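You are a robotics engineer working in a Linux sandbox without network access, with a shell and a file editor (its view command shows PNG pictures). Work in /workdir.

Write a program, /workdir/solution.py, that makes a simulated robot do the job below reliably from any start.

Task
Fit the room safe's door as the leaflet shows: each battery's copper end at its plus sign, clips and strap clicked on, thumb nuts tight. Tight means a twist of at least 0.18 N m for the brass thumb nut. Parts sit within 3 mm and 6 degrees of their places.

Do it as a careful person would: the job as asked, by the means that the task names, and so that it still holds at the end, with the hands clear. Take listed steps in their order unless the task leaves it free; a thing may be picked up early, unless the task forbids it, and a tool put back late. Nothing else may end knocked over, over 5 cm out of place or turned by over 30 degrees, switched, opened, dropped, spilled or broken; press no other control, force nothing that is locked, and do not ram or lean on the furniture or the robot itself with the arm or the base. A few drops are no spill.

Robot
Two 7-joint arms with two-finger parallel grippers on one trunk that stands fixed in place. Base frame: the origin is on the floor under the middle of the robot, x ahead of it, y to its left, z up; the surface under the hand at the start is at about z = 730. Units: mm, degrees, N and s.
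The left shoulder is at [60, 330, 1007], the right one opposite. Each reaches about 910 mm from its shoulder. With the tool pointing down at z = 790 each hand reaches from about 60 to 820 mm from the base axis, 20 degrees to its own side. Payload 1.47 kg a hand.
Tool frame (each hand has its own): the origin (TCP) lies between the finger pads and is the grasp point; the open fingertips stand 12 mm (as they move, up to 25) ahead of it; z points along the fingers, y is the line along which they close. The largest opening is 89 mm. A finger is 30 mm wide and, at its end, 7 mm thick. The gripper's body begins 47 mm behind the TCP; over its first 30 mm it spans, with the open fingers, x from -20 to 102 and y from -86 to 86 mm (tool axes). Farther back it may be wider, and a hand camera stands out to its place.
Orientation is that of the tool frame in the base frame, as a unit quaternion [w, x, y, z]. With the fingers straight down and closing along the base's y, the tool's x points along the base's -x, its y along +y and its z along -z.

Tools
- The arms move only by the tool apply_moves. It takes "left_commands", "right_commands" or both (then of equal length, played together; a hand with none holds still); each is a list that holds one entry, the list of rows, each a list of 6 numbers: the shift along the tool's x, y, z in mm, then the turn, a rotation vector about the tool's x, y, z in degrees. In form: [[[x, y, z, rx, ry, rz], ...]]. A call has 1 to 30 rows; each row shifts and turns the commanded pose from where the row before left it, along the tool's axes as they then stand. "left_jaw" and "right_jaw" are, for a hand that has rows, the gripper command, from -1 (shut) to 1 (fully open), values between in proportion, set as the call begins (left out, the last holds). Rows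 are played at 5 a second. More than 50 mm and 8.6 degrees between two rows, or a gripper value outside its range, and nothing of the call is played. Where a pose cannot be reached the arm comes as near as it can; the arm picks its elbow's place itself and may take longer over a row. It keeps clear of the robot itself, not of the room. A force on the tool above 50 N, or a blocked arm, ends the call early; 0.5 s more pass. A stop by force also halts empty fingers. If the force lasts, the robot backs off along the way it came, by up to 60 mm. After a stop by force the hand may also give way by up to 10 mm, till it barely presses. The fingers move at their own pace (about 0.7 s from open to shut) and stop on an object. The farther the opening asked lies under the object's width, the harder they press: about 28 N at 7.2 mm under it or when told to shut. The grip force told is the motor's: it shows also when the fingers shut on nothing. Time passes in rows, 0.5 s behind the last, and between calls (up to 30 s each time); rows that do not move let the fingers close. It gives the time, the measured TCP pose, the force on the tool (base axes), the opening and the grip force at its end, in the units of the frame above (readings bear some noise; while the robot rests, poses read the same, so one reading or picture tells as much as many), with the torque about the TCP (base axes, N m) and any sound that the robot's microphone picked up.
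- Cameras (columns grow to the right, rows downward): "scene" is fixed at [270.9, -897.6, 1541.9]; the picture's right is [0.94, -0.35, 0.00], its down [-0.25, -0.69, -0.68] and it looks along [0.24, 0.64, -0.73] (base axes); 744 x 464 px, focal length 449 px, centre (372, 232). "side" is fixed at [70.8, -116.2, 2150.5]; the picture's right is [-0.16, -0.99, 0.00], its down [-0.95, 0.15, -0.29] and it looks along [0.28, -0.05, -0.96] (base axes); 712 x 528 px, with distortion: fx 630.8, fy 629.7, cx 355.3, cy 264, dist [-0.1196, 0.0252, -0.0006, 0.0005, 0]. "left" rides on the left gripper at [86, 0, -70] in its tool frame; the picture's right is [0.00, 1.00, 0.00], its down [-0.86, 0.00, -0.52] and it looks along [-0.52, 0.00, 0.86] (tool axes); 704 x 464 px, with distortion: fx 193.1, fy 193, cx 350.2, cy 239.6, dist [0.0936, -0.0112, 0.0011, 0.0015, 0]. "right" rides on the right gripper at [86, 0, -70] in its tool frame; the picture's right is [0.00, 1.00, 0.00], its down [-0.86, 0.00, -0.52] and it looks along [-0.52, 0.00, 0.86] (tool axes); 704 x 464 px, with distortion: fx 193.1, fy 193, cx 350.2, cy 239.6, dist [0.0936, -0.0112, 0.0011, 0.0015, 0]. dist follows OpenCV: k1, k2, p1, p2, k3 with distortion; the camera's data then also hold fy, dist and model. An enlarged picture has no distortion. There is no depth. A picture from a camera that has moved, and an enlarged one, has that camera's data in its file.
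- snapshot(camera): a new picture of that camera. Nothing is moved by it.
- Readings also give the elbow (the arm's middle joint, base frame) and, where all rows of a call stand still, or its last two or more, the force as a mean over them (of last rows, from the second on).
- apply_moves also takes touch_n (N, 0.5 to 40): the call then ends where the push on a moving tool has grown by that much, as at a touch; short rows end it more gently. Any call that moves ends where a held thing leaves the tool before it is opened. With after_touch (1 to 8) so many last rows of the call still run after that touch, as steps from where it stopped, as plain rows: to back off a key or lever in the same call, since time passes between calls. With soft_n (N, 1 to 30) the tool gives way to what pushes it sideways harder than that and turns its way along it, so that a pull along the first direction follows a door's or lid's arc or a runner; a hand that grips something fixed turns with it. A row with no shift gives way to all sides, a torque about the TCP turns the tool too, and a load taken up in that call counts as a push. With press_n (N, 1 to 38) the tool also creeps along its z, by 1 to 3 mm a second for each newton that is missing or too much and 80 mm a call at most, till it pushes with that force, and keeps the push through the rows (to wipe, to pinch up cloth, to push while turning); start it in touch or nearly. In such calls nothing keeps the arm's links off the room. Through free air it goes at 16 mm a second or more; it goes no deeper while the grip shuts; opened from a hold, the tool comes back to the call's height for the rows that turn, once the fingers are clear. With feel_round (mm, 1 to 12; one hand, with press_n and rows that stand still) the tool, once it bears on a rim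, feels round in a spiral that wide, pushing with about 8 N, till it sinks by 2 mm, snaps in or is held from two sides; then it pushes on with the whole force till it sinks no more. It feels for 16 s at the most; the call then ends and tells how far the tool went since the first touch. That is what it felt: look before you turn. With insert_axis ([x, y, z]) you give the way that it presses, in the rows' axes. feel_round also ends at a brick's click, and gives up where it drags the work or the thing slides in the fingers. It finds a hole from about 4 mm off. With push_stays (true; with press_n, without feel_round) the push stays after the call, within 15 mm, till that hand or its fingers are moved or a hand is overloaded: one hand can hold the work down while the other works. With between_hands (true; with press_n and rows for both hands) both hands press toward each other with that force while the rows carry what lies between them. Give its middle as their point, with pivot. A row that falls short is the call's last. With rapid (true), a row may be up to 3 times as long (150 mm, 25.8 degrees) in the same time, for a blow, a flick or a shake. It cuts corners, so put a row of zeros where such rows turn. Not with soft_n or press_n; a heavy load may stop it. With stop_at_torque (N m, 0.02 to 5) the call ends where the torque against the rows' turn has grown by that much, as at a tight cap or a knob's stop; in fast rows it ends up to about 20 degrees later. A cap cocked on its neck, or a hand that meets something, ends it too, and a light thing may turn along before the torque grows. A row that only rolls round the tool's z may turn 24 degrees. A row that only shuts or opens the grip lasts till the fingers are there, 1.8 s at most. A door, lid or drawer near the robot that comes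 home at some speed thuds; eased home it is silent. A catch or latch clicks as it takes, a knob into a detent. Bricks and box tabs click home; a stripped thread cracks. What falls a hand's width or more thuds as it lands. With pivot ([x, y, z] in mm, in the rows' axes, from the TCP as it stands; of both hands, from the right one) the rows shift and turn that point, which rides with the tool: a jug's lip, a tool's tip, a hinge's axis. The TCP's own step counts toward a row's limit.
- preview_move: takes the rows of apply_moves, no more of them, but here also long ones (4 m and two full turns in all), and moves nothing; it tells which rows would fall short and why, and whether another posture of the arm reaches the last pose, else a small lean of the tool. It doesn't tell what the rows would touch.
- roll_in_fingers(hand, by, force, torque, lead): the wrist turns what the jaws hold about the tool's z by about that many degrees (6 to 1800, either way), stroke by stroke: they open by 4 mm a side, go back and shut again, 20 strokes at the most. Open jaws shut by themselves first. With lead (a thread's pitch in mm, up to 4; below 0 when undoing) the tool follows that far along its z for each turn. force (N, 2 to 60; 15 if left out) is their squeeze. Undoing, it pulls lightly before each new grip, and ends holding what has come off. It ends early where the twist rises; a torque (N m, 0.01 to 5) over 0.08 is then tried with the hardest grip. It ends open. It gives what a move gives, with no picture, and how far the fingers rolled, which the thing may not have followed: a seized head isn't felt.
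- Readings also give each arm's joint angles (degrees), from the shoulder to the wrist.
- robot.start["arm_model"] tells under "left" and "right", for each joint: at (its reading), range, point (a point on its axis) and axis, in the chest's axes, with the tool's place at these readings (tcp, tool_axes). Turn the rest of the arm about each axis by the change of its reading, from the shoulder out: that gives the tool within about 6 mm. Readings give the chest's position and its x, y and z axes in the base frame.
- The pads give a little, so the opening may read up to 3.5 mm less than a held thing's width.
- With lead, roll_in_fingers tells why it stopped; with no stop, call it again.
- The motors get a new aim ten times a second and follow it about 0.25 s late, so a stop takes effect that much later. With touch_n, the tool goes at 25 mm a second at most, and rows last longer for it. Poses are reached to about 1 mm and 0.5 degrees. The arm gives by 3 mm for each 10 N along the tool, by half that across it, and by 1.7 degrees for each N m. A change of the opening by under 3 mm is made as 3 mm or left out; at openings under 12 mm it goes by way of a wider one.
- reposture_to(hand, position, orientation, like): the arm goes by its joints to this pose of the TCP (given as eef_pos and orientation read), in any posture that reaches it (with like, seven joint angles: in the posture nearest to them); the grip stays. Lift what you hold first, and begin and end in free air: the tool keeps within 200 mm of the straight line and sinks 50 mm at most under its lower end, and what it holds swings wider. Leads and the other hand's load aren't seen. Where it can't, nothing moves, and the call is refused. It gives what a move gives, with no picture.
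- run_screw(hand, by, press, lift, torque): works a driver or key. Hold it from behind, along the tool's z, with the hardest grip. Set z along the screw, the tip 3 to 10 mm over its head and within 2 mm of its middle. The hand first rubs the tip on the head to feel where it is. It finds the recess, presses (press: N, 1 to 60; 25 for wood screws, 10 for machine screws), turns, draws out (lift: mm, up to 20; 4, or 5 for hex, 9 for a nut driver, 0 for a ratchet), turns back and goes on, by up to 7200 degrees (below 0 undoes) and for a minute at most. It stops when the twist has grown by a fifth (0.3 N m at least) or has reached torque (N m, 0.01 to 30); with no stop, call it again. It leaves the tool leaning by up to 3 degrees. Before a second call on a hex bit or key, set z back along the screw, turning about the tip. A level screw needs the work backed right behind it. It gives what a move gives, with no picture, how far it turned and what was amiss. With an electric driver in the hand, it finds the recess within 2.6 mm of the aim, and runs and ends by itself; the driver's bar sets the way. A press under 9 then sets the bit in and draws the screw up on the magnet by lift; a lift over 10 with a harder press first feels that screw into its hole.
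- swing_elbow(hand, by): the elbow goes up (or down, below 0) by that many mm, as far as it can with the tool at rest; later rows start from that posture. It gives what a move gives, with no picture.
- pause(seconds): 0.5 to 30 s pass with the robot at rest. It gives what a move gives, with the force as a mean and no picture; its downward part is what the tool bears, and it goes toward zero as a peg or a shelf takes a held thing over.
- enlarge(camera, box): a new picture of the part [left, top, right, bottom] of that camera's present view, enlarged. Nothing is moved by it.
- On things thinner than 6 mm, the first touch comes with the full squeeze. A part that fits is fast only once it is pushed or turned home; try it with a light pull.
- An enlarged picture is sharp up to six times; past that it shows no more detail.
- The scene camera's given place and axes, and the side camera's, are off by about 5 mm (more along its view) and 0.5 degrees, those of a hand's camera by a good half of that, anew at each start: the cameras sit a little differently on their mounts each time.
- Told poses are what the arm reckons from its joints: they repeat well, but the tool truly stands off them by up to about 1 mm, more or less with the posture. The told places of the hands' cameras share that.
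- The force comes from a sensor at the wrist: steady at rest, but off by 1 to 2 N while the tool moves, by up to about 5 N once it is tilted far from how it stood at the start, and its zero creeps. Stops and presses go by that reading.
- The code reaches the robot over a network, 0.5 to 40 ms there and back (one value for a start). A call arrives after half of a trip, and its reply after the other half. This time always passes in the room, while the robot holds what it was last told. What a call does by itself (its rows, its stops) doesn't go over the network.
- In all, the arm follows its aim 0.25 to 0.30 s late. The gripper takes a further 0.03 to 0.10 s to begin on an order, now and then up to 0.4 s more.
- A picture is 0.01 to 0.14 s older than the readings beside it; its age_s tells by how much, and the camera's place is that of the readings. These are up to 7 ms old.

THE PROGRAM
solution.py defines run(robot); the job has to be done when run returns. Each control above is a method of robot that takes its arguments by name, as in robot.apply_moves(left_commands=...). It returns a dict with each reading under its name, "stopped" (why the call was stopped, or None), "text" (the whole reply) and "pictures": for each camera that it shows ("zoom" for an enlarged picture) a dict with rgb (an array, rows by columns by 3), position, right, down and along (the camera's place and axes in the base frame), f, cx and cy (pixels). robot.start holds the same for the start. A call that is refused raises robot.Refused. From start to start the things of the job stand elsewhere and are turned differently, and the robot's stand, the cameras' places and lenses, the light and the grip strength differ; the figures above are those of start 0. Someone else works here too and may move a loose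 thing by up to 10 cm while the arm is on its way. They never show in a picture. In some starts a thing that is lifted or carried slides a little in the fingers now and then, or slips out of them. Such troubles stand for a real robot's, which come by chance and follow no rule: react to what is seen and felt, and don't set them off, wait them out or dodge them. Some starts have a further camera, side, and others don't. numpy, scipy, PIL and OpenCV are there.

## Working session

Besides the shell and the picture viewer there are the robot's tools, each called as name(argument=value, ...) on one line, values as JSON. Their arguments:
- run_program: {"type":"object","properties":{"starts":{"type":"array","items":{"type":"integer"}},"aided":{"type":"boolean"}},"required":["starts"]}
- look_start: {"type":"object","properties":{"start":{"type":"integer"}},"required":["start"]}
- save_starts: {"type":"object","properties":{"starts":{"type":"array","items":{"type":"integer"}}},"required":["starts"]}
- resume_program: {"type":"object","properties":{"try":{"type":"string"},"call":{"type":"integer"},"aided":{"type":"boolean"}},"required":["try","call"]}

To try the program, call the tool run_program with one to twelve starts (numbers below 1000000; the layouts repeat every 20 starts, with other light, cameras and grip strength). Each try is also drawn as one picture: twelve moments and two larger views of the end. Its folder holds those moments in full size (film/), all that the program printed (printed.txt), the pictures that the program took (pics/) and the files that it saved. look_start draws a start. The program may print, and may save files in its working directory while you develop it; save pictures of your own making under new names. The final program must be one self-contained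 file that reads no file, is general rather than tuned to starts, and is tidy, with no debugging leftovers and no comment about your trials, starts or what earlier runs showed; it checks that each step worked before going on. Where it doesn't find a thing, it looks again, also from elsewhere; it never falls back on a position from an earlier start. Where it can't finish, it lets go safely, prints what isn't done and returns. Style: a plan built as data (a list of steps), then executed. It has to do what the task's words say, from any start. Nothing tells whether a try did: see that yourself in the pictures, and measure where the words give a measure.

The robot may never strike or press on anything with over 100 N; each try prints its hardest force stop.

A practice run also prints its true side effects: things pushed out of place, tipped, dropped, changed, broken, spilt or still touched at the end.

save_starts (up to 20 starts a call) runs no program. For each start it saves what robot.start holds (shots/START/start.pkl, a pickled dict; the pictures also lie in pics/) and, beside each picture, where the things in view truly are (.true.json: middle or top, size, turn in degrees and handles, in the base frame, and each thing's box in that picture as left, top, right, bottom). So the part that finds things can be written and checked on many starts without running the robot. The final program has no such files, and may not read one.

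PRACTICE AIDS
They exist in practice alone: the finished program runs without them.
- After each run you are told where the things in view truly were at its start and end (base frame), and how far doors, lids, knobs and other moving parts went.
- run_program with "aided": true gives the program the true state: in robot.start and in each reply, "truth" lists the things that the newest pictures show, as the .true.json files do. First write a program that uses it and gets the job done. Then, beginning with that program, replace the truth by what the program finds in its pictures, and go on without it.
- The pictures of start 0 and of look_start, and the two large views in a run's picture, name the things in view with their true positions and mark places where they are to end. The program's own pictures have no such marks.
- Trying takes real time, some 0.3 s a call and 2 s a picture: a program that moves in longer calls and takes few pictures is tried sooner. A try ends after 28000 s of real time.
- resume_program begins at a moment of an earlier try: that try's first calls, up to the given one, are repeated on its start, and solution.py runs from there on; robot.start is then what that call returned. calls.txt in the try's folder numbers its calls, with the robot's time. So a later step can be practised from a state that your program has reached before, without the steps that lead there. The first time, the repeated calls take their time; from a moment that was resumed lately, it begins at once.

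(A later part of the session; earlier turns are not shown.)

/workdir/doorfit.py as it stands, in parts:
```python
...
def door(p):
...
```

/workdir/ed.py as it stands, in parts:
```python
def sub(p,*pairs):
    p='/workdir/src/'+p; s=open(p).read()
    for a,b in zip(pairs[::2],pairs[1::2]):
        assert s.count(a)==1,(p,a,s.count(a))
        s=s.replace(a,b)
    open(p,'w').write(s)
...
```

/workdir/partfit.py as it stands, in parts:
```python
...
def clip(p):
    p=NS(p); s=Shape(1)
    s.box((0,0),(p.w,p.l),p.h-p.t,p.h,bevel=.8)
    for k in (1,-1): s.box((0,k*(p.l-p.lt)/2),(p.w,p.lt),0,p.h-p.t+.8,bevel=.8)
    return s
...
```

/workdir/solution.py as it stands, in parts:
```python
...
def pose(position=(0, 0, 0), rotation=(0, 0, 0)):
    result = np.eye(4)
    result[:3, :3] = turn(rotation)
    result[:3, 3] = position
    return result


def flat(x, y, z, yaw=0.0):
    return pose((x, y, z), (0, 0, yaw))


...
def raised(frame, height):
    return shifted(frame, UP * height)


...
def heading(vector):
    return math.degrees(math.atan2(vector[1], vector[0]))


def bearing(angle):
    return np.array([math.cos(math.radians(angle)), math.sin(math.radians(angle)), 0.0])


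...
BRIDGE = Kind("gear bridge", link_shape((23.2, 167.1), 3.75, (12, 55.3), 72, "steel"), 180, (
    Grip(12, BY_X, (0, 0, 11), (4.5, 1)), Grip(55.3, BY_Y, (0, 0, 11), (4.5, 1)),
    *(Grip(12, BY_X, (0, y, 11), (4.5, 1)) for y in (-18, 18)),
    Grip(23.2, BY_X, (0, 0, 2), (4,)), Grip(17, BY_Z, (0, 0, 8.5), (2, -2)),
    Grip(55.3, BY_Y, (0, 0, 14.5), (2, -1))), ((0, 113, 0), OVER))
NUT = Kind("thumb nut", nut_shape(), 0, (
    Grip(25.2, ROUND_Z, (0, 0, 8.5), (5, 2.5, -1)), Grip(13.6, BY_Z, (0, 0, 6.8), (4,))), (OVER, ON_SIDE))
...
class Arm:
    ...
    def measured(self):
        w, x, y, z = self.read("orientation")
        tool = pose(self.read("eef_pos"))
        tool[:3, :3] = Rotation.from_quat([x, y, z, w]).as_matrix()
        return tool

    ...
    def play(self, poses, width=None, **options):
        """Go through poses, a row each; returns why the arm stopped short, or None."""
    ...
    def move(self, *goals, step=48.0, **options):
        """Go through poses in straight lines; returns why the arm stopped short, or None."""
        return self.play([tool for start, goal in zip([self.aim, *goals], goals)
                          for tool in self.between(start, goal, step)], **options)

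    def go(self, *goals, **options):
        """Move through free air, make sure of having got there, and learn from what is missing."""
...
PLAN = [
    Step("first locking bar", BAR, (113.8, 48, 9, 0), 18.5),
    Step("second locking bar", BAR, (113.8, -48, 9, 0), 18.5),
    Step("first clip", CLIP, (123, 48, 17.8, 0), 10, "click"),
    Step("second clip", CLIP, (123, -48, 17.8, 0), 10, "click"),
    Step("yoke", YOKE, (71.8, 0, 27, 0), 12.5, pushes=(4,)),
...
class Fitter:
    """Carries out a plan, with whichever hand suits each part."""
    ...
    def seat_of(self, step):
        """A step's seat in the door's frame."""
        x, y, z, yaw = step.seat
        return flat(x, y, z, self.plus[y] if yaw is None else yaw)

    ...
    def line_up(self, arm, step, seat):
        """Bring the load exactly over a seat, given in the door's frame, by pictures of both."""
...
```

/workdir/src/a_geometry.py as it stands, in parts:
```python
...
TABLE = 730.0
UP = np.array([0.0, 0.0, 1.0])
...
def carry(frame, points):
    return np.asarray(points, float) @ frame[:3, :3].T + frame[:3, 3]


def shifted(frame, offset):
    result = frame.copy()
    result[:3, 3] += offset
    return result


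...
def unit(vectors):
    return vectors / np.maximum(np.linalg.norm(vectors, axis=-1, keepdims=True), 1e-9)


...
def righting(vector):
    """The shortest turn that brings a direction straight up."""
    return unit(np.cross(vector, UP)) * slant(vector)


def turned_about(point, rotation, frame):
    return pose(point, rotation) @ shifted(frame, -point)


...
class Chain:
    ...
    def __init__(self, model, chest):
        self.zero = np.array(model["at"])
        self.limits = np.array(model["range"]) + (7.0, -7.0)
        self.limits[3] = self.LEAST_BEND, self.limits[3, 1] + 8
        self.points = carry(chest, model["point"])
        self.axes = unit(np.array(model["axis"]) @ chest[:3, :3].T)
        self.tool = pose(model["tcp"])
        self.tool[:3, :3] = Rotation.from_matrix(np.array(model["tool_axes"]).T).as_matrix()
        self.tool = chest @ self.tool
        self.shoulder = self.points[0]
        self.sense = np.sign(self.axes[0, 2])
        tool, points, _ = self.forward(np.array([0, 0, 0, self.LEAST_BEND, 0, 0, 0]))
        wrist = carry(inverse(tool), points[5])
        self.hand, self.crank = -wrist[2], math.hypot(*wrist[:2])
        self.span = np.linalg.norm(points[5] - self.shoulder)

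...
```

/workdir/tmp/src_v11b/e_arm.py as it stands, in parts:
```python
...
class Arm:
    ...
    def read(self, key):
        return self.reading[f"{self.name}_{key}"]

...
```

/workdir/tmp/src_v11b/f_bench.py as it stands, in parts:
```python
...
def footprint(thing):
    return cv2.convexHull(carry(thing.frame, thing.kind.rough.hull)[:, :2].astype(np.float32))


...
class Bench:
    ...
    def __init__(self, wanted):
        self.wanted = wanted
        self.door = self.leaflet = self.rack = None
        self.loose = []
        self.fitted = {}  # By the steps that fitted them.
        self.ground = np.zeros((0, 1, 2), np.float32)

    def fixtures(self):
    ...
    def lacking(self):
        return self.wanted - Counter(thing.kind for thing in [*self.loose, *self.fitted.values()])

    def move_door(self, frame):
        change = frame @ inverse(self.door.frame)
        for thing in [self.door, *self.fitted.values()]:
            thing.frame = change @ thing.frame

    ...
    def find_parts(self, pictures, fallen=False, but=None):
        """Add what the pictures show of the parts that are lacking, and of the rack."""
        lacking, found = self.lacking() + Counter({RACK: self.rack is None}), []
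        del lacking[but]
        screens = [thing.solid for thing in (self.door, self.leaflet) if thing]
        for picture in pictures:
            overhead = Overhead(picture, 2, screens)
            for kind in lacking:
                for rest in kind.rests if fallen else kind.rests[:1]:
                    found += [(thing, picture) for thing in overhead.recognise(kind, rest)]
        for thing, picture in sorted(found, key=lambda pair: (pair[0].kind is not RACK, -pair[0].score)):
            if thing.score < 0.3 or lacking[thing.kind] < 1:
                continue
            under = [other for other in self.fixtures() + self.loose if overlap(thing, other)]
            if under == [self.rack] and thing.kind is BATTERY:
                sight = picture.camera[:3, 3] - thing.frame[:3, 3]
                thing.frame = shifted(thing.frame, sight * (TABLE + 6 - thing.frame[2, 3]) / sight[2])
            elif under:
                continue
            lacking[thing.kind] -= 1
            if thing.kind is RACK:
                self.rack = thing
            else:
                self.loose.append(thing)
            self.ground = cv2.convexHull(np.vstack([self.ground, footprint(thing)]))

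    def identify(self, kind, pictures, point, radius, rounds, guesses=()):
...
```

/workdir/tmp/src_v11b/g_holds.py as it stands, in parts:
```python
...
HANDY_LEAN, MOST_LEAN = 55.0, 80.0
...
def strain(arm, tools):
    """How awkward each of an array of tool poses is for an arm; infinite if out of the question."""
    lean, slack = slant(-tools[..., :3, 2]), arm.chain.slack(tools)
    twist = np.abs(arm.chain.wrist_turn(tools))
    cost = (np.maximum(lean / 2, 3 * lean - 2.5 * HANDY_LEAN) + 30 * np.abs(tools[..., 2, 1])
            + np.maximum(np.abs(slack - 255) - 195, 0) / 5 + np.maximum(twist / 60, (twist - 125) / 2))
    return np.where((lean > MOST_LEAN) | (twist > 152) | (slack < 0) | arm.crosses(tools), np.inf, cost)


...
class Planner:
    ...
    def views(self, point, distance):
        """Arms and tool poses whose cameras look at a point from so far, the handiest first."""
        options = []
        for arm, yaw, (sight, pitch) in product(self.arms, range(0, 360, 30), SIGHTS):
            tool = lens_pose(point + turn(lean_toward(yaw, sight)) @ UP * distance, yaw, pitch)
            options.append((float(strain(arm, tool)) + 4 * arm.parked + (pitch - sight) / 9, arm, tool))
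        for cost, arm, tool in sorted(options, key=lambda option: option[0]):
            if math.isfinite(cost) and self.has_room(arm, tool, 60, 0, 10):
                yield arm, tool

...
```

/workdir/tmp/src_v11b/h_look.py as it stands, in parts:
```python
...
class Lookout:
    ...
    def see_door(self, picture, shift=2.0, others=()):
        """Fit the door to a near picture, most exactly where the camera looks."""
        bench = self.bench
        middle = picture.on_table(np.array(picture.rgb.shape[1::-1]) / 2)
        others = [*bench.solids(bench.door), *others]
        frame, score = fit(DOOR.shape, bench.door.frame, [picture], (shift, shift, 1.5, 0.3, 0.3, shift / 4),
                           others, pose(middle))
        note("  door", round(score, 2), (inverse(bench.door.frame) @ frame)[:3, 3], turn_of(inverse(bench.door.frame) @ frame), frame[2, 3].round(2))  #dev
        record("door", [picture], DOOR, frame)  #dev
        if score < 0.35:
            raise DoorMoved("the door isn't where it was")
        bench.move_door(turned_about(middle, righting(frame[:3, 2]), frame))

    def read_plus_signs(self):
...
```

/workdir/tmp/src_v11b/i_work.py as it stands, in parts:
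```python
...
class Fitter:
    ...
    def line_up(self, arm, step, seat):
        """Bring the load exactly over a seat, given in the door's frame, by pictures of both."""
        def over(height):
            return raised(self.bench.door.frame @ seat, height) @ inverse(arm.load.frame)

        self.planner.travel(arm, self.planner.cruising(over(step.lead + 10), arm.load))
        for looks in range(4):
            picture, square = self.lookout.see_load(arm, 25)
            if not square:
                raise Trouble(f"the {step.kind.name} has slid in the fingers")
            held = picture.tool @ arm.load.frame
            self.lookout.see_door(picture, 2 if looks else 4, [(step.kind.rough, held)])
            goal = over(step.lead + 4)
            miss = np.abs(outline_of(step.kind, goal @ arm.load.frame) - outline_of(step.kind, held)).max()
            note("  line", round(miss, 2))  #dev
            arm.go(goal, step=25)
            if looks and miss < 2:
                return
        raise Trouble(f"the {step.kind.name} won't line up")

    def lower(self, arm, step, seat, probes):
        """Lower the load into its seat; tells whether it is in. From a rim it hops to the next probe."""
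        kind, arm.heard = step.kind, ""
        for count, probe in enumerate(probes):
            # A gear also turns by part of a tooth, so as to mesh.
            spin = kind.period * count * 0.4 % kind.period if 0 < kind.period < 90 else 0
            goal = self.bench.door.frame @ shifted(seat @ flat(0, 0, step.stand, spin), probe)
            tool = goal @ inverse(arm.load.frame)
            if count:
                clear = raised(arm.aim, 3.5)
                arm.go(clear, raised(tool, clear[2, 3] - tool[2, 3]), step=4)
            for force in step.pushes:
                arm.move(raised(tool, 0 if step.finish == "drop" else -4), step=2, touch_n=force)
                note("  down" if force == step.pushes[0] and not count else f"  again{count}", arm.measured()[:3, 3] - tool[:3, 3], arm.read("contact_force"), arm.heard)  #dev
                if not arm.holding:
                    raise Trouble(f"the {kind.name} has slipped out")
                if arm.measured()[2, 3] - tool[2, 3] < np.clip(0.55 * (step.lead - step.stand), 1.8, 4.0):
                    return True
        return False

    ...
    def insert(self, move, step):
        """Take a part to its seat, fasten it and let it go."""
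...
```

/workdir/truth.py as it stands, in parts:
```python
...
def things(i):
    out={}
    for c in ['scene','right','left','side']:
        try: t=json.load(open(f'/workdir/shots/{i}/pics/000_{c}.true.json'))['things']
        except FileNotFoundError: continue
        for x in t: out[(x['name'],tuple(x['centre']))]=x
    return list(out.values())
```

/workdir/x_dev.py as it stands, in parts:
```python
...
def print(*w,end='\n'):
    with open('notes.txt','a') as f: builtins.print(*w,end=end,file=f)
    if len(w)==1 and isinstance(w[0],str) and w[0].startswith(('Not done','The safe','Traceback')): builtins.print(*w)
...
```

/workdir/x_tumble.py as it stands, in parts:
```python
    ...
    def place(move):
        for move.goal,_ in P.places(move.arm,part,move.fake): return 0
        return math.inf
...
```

```bash
cd /workdir && cat > /tmp/e1.py <<'EOF'
from ed import *
sub('a_geometry.py',
"""        self.limits[3] = self.LEAST_BEND, self.limits[3, 1] + 8
""",
"""        self.limits[3] = self.LEAST_BEND, model["range"][3][1] - 1
""")
sub('g_holds.py',
"""    cost = (np.maximum(lean / 2, 3 * lean - 2.5 * HANDY_LEAN) + 30 * np.abs(tools[..., 2, 1])
            + np.maximum(np.abs(slack - 255) - 195, 0) / 5 + np.maximum(twist / 60, (twist - 125) / 2))
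""",
"""    cost = (np.maximum(lean / 2, 3 * lean - 2.5 * HANDY_LEAN) + 30 * np.abs(tools[..., 2, 1])
            + np.interp(slack, (0, 60, 450, 485, 505), (12, 0, 0, 7, 25))
            + np.maximum(twist / 60, (twist - 125) / 2))
""",
"""            options.append((float(strain(arm, tool)) + 4 * arm.parked + (pitch - sight) / 9, arm, tool))
""",
"""            # Beyond the known table there may stand tall things.
            abroad = max(self.bench.beyond(carry(tool, spot)) for spot in ((-20, 0, 0), (110, 0, -70)))
            cost = strain(arm, tool) + 4 * arm.parked + (pitch - sight) / 9 + max(abroad - 40, 0) / 3
            options.append((float(cost), arm, tool))
""")
sub('f_bench.py',
"""        self.ground = np.zeros((0, 1, 2), np.float32)
""",
"""        self.ground = np.zeros((0, 1, 2), np.float32)  # The stretch of table where things were seen.

    def beyond(self, point):
        \"\"\"How far a point lies outside the known table.\"\"\"
        return -cv2.pointPolygonTest(self.ground, point[:2].tolist(), True) if len(self.ground) else math.inf
""",
"""            if thing.score < 0.3 or lacking[thing.kind] < 1:
""",
"""            if thing.score < np.interp(self.beyond(thing.middle), (50, 250), (0.3, 0.5)):
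                continue
            if lacking[thing.kind] < 1:
""",
"""            self.ground = cv2.convexHull(np.vstack([self.ground, footprint(thing)]))
""",
"""            if thing.score > 0.38:
                self.ground = cv2.convexHull(np.vstack([self.ground, footprint(thing)]))
""")
sub('h_look.py',
"""        \"\"\"Fit the door to a near picture, most exactly where the camera looks.\"\"\"
""",
"""        \"\"\"Fit the door to a near picture, most exactly where the camera looks.

        The door lies on the table. Where it seems otherwise, the picture's camera is put right
        along its line of sight to the fingers, in which they tell little of its place.
        \"\"\"
""",
"""        bench.move_door(turned_about(middle, righting(frame[:3, 2]), frame))
""",
"""        frame = turned_about(middle, righting(frame[:3, 2]), frame)
        sight = unit(carry(picture.tool, (0, 0, 25)) - picture.camera[:3, 3])
        error = (frame[2, 3] - TABLE) * (sight * sight[2] + 0.1 * UP) / (sight[2] ** 2 + 0.1)
        picture.camera = shifted(picture.camera, -error)
        bench.move_door(shifted(frame, -error))
""")
sub('i_work.py',
"""            goal = over(step.lead + 4)
""",
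"""            arm.mount = inverse(picture.told) @ picture.camera
            goal = over(step.lead + 4)
""",
"""np.clip(0.55 * (step.lead - step.stand), 1.8, 4.0)""",
"""min(0.36 * (step.lead - step.stand), 4.0)""")
EOF
python -c "import sys; sys.path.insert(0,'.'); exec(open('/tmp/e1.py').read())"; cat x_tumble.py; cat x_tmp.py | head -40
```

```text
JOBS=[
 [('first locking bar',90),('second locking bar',90),('first clip',160),('second clip',160)],
 [('first locking bar',90),('key barrel',110),('circuit board',125),('first thumb nut',110)],
 [('first locking bar',90),('yoke',150),('motor',90),('battery strap',150)],
 [('first locking bar',90),('small gear',110),('large gear',120),('gear bridge',125)],
]
def tumble(f,part,tilt):
    P=f.planner; kind=part.kind; lean=slant(-holds(kind)[1][:,:3,2])
    def check(move):
        h=move.hold; axis=unit(righting(-h.tool[:3,2])) if h.lean>1 else h.tool[:3,1]
        if abs(axis@h.tool[:3,1])<0.9 or h.width<6: return math.inf
        if kind in (BAR,MOTOR) and abs(axis[0])<0.9 or kind in (YOKE,BRIDGE) and tilt<120 and abs(axis[1])<0.9: axis=np.array([1.,0,0]) if kind in (BAR,MOTOR) else np.array([0,1.,0])
        if kind is STRAP and tilt<120: axis=np.array([0,1.,0])
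        best=None
        for t in (range(tilt-12,tilt-20,-10) if kind in (BAR,MOTOR,STRAP) and tilt<120 else range(tilt,tilt-70,-10)):
            frame=kind.resting(pose(rotation=axis*t)); T=frame@h.tool
            drop=max(0,1.5-lowest(fingers(h.width,10),T),9-lowest(HAND_BODY,T)); up=kind.topples(*frame[2,:3].round(2))
            if slant(-T[:3,2])<79 and drop<75 and slant(up)>min(tilt-25,80 if kind in (BARREL,BRIDGE) else 180):
                c=drop+slant(-T[:3,2])
                if not best or c<best[0]: best=c,Release(raised(frame,drop),up,0)
        if not best: return math.inf
        move.fake=Hold(kind,h.tool,h.width,0,False); move.fake.release=best[1]; return best[0]
    def place(move):
        for move.goal,_ in P.places(move.arm,part,move.fake): return 0
        return math.inf
    m=P.cheapest(part,part.frame,lambda a:0*lean,[check,place])
    if not m: return print('NO TUMBLE')
    print('TUMBLE',kind.name,m.arm.name,m.hold.width,round(m.hold.lean),'tilt',slant(m.goal[:3,2]).round(),'drop',round(lowest(kind.rough,m.goal)-TABLE))
    f.ferry(m)
_find=Lookout.find
def find(self,kind,point):
    part=_find(self,kind,point); print('FOUND',kind.name,round(part.score,2),part.middle,'tilt',round(part.tilt)); return part
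Lookout.find=find
_co=Fitter.carry_out; TODO={}
def co(self,step):
    if not self.door_known: self.find_door(None)
    t=TODO.pop(step.name,0)
    if t:
        parts=[p for p in self.bench.loose if p.kind is step.kind]
        if parts: tumble(self,min(parts,key=lambda p:abs(p.middle[1]+250)),t); self.planner.tried.clear()
    return _co(self,step)
Fitter.carry_out=co
_work=Fitter.work
def work(self):
    k=JOBSEL.get(round(self.arms[0].read('eef_pos')[0]+self.arms[1].read('eef_pos')[1]),int(self.arms[0].lens['f']*100))%len(JOBS)
    print('JOB',k); TODO.update(JOBS[k]); self.plan=[s for s in PLAN if s.name in TODO]; given=[]
    while True:
        left=_work(self)
        if not left: return given
        print('GIVE UP',left[0].name); given.append(left[0]); self.withdraw(); self.plan.remove(left[0]); self.last_seen=None; self.planner.tried.clear()
Fitter.work=work
KEYS=[284,279,254,227,268,-211,130,-293,203,322,86,-308,408,223,114,291,28,134,313,218]
JOBSEL={k+d:i for i,k in enumerate(KEYS) for d in (0,)}
def run(robot):
    f=Fitter(robot,PLAN); P=f.planner
    for arm in f.arms:
        arm.go(raised(arm.aim, max(0.0, arm.berth[2, 3] - arm.aim[2, 3])))
        arm.reposture(arm.berth)
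    a=f.arms[1]
    for ang in (-12,40):
      for yaw in (0,-90):
        a.move(hand_pose(a.chain.shoulder*(1,1,0)+bearing(ang)*330+(0,0,900),yaw))
        for r in (300,260,240,220,200,180,160):
            T=hand_pose(a.chain.shoulder*(1,1,0)+bearing(ang)*r+(0,0,815),yaw); t=a.reading['time']
            s=a.move(T); m=inverse(T)@a.measured()
            ch=inverse(a.aim)@raised(T,-35)
            pv=robot.preview_move(right_commands=[[[*ch[:3,3].tolist(),*turn_of(ch).tolist()]]])
            print(ang,yaw,r,s,round(a.reading['time']-t,1),m[:3,3],turn_of(m),a.read('joint angles'),a.read('elbow'),'|',pv['text'][-260:].replace('\n',' '))
            if s or np.linalg.norm(m[:3,3])>5: a.aim=a.measured(); break
    print('\n'*1500)
```

```bash
cd /workdir && cat > /tmp/e1.py <<'EOF'
from ed import *
sub('h_look.py',
"""        error = (frame[2, 3] - TABLE) * (sight * sight[2] + 0.1 * UP) / (sight[2] ** 2 + 0.1)
""",
"""        error = sight * (frame[2, 3] - TABLE) * sight[2] / (sight[2] ** 2 + 0.1)
""")
EOF
python -c "import sys; sys.path.insert(0,'.'); exec(open('/tmp/e1.py').read())"
cat > x_nut.py <<'EOF'
PLAN[:]=[s for s in PLAN if s.kind in (BRIDGE,NUT)]
_screw=Fitter.screw
def spin(arm,angle,**o):
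    n=math.ceil(abs(angle)/20); c=arm.load.frame[:3,3]
    about=pose(c)
    poses=[arm.aim@about@flat(0,0,0,angle*(k+1)/n)@inverse(about) for k in range(n)]
    s=arm.play(poses,**o)
    return s
def state(arm,tool): return (arm.measured()[:3,3]-tool[:3,3]).round(2), arm.read('contact_force'), arm.read('wrist_torque'), 'j7',arm.read('joint angles')[6],'w',arm.read('width'),arm.heard
def screw(self,arm,step):
    seat=inverse(self.bench.door.frame)@arm.measured()@arm.load.frame
    seat=self.seat_of(step); rng=np.random.default_rng(int(arm.lens['f']*1000)+len(self.finished))
    arm.move(raised(arm.aim,12),step=3)
    for trial,rad in enumerate((0,0.7,1.3,0,1.8)):
        spin(arm,-120-arm.read('joint angles')[6])
        here=inverse(self.bench.door.frame)@arm.measured()@arm.load.frame
        seat=flat(*step.seat[:3],heading(here[:3,0]))
        self.line_up(arm,step,seat)
        probe=bearing(rng.uniform(0,360))*rad
        tool=self.bench.door.frame@shifted(seat@flat(0,0,step.stand),probe)@inverse(arm.load.frame)
        arm.go(raised(tool,6),step=4)
        arm.heard=''
        arm.move(raised(tool,-4),step=2,touch_n=6)
        print('TRIAL',trial,probe.round(2),'nut in tool',arm.load.frame[:3,3].round(2),*state(arm,tool))
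        fast=arm.move(raised(arm.aim,4),step=0.5,touch_n=3.5); print('   pull0',bool(fast),*state(arm,tool))
        arm.move(raised(tool,-4),step=2,touch_n=4)
        total=0
        for by in (30,30,60,60,90):
            s=spin(arm,by,press_n=4); total+=by; arm.aim=arm.measured()
            print('   turn',total,s,*state(arm,tool))
            z=arm.aim[2,3]
            fast=arm.move(raised(arm.aim,4),step=0.5,touch_n=3.5); print('   pull',bool(fast),*state(arm,tool))
            if fast: break
            arm.move(raised(arm.aim,-8),step=2,touch_n=4)
        if trial==4: break
        s=spin(arm,-total-20); print('   back',s,*state(arm,tool))
        s=arm.move(raised(arm.aim,12),step=1,touch_n=5); print('   lift',s,*state(arm,tool))
        if s: break
    _screw(self,arm,step)
Fitter.screw=screw
EOF
python build.py x_dev.py x_nut.py && python -c "import ast;ast.parse(open('solution.py').read())"
```

```text
(no output)
```

run_program(starts=[62,63,11,0])

```text
start 62: the program ran to its end; ended at 1507 s after 719 calls; force stops 0; side effects: none; picture: runs/029_start62/film.png
truly, at the start (base frame, mm): safe door middle [468.0, -217.0, 750.0], turned -99.0 degrees; locking bar middle [477.0, -497.0, 745.0], turned -70.0 degrees; locking bar middle [411.0, -502.0, 745.0], turned -107.0 degrees; yoke middle [735.0, -559.0, 738.0], turned 151.0 degrees; large gear middle [368.0, 243.0, 738.0], turned 5.0 degrees; small gear middle [372.0, -8.0, 738.0], turned 152.0 degrees; worm motor middle [668.0, -118.0, 740.0], turned 82.0 degrees; circuit board middle [451.0, 211.0, 739.0], turned 13.0 degrees; key barrel middle [395.0, 86.0, 743.0], turned -55.0 degrees; double-a battery middle [561.0, 118.0, 737.0], turned -163.0 degrees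; double-a battery middle [449.0, 32.0, 737.0], turned 0.0 degrees; double-a battery middle [589.0, 53.0, 743.0], turned -90.0 degrees; double-a battery middle [631.0, -35.0, 737.0], turned 8.0 degrees; gear bridge middle [537.0, -533.0, 738.0], turned -3.0 degrees; guide clip middle [339.0, -564.0, 737.0], turned -174.0 degrees; guide clip middle [449.0, -598.0, 737.0], turned 49.0 degrees
truly, at the end (base frame, mm): safe door middle [468.0, -216.0, 750.0], turned -99.0 degrees; locking bar middle [477.0, -497.0, 745.0], turned -69.0 degrees; locking bar middle [411.0, -502.0, 745.0], turned -107.0 degrees; yoke middle [735.0, -559.0, 738.0], turned 151.0 degrees; large gear middle [368.0, 243.0, 738.0], turned 5.0 degrees; small gear middle [372.0, -8.0, 738.0], turned 152.0 degrees; worm motor middle [668.0, -118.0, 740.0], turned 82.0 degrees; circuit board middle [451.0, 211.0, 739.0], turned 13.0 degrees; key barrel middle [395.0, 86.0, 743.0], turned -55.0 degrees; double-a battery middle [561.0, 118.0, 737.0], turned -163.0 degrees; double-a battery middle [449.0, 32.0, 737.0], turned 0.0 degrees; double-a battery middle [589.0, 53.0, 743.0], turned -90.0 degrees; double-a battery middle [631.0, -35.0, 737.0], turned 8.0 degrees; gear bridge middle [465.0, -241.0, 765.0], turned 81.0 degrees; guide clip middle [339.0, -564.0, 737.0], turned -174.0 degrees; guide clip middle [449.0, -598.0, 737.0], turned 49.0 degrees
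Not done: second thumb nut

start 63: the program ran to its end; ended at 860 s after 344 calls; force stops 0; side effects: none; picture: runs/029_start63/film.png
truly, at the start (base frame, mm): safe door middle [443.0, -259.0, 750.0], turned -90.0 degrees; locking bar middle [315.0, -515.0, 745.0], turned -64.0 degrees; locking bar middle [453.0, -740.0, 745.0], turned -70.0 degrees; yoke middle [444.0, -513.0, 738.0], turned 179.0 degrees; large gear middle [290.0, -128.0, 738.0], turned 75.0 degrees; small gear middle [573.0, -221.0, 738.0], turned 91.0 degrees; worm motor middle [292.0, -198.0, 740.0], turned -7.0 degrees; circuit board middle [392.0, 111.0, 739.0], turned -55.0 degrees; key barrel middle [395.0, -27.0, 743.0], turned -13.0 degrees; double-a battery middle [476.0, 9.0, 743.0], turned -92.0 degrees; double-a battery middle [509.0, 8.0, 743.0], turned -92.0 degrees; double-a battery middle [592.0, -78.0, 737.0], turned 63.0 degrees; double-a battery middle [645.0, 25.0, 737.0], turned -105.0 degrees; gear bridge middle [623.0, -676.0, 738.0], turned 67.0 degrees; guide clip middle [292.0, -603.0, 737.0], turned 80.0 degrees; guide clip middle [354.0, -635.0, 737.0], turned 14.0 degrees
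truly, at the end (base frame, mm): safe door middle [440.0, -259.0, 750.0], turned -90.0 degrees; locking bar middle [315.0, -515.0, 745.0], turned -64.0 degrees; locking bar middle [453.0, -740.0, 745.0], turned -70.0 degrees; yoke middle [444.0, -513.0, 738.0], turned 179.0 degrees; large gear middle [290.0, -128.0, 738.0], turned 75.0 degrees; small gear middle [573.0, -221.0, 738.0], turned 91.0 degrees; worm motor middle [292.0, -198.0, 740.0], turned -7.0 degrees; circuit board middle [392.0, 111.0, 739.0], turned -55.0 degrees; key barrel middle [395.0, -27.0, 743.0], turned -13.0 degrees; double-a battery middle [476.0, 9.0, 743.0], turned -92.0 degrees; double-a battery middle [509.0, 8.0, 743.0], turned -92.0 degrees; double-a battery middle [592.0, -78.0, 737.0], turned 63.0 degrees; double-a battery middle [645.0, 25.0, 737.0], turned -105.0 degrees; gear bridge middle [441.0, -285.0, 765.0], turned 90.0 degrees; guide clip middle [292.0, -603.0, 737.0], turned 80.0 degrees; guide clip middle [354.0, -635.0, 737.0], turned 14.0 degrees
Not done: second thumb nut

start 11: the program ran to its end; ended at 853 s after 491 calls; force stops 0; side effects: safe nut1 is still touched; picture: runs/029_start11/film.png
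truly, at the start (base frame, mm): safe door middle [353.0, -356.0, 750.0], turned -97.0 degrees; locking bar middle [294.0, -593.0, 745.0], turned 54.0 degrees; locking bar middle [509.0, -481.0, 745.0], turned 105.0 degrees; yoke middle [414.0, -607.0, 738.0], turned 104.0 degrees; large gear middle [334.0, -96.0, 738.0], turned 1.0 degrees; small gear middle [493.0, 111.0, 738.0], turned -82.0 degrees; worm motor middle [582.0, 88.0, 740.0], turned -43.0 degrees; circuit board middle [433.0, -138.0, 739.0], turned 167.0 degrees; key barrel middle [278.0, -80.0, 743.0], turned 131.0 degrees; double-a battery middle [408.0, -43.0, 743.0], turned -87.0 degrees; double-a battery middle [441.0, -42.0, 743.0], turned -87.0 degrees; double-a battery middle [563.0, 8.0, 737.0], turned 127.0 degrees; double-a battery middle [511.0, -141.0, 737.0], turned -2.0 degrees; gear bridge middle [387.0, -744.0, 738.0], turned 119.0 degrees; guide clip middle [247.0, -765.0, 737.0], turned -78.0 degrees; guide clip middle [265.0, -706.0, 737.0], turned 97.0 degrees
truly, at the end (base frame, mm): safe door middle [351.0, -357.0, 750.0], turned -97.0 degrees; locking bar middle [294.0, -593.0, 745.0], turned 54.0 degrees; locking bar middle [509.0, -481.0, 745.0], turned 105.0 degrees; yoke middle [414.0, -607.0, 738.0], turned 104.0 degrees; large gear middle [334.0, -96.0, 738.0], turned 1.0 degrees; small gear middle [493.0, 111.0, 738.0], turned -82.0 degrees; worm motor middle [582.0, 88.0, 740.0], turned -43.0 degrees; circuit board middle [433.0, -138.0, 739.0], turned 167.0 degrees; key barrel middle [278.0, -80.0, 743.0], turned 131.0 degrees; double-a battery middle [408.0, -43.0, 743.0], turned -87.0 degrees; double-a battery middle [441.0, -42.0, 743.0], turned -87.0 degrees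; double-a battery middle [563.0, 8.0, 737.0], turned 127.0 degrees; double-a battery middle [511.0, -141.0, 737.0], turned -2.0 degrees; gear bridge middle [348.0, -383.0, 765.0], turned 83.0 degrees; guide clip middle [247.0, -765.0, 737.0], turned -78.0 degrees; guide clip middle [265.0, -706.0, 737.0], turned 97.0 degrees
Not done: first thumb nut, second thumb nut

start 0: the program ran to its end; ended at 564 s after 209 calls; force stops 0; side effects: none; picture: runs/029_start0/film.png
truly, at the start (base frame, mm): safe door middle [603.0, -200.0, 750.0], turned 95.0 degrees; locking bar middle [407.0, -270.0, 745.0], turned -63.0 degrees; locking bar middle [434.0, -426.0, 745.0], turned 65.0 degrees; yoke middle [809.0, -483.0, 738.0], turned -15.0 degrees; large gear middle [415.0, 87.0, 738.0], turned -26.0 degrees; small gear middle [510.0, 1.0, 738.0], turned 5.0 degrees; worm motor middle [435.0, 175.0, 740.0], turned -50.0 degrees; circuit board middle [524.0, 225.0, 739.0], turned 68.0 degrees; key barrel middle [452.0, -67.0, 743.0], turned 34.0 degrees; double-a battery middle [604.0, 15.0, 743.0], turned -87.0 degrees; double-a battery middle [637.0, 17.0, 743.0], turned -87.0 degrees; double-a battery middle [508.0, 101.0, 737.0], turned -3.0 degrees; double-a battery middle [745.0, 127.0, 737.0], turned -19.0 degrees; gear bridge middle [587.0, -561.0, 738.0], turned 67.0 degrees; guide clip middle [436.0, -540.0, 737.0], turned 1.0 degrees; guide clip middle [523.0, -659.0, 737.0], turned -106.0 degrees
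truly, at the end (base frame, mm): safe door middle [598.0, -201.0, 750.0], turned 96.0 degrees; locking bar middle [407.0, -270.0, 745.0], turned -63.0 degrees; locking bar middle [434.0, -426.0, 745.0], turned 65.0 degrees; yoke middle [809.0, -483.0, 738.0], turned -15.0 degrees; large gear middle [415.0, 87.0, 738.0], turned -26.0 degrees; small gear middle [510.0, 1.0, 738.0], turned 5.0 degrees; worm motor middle [435.0, 175.0, 740.0], turned -50.0 degrees; circuit board middle [524.0, 225.0, 739.0], turned 68.0 degrees; key barrel middle [452.0, -67.0, 743.0], turned 34.0 degrees; double-a battery middle [604.0, 15.0, 743.0], turned -87.0 degrees; double-a battery middle [637.0, 17.0, 743.0], turned -87.0 degrees; double-a battery middle [508.0, 101.0, 737.0], turned -3.0 degrees; double-a battery middle [745.0, 127.0, 737.0], turned -19.0 degrees; gear bridge middle [596.0, -176.0, 765.0], turned 96.0 degrees; guide clip middle [436.0, -540.0, 737.0], turned 1.0 degrees; guide clip middle [523.0, -659.0, 737.0], turned -106.0 degrees
The safe's door is fitted.
```

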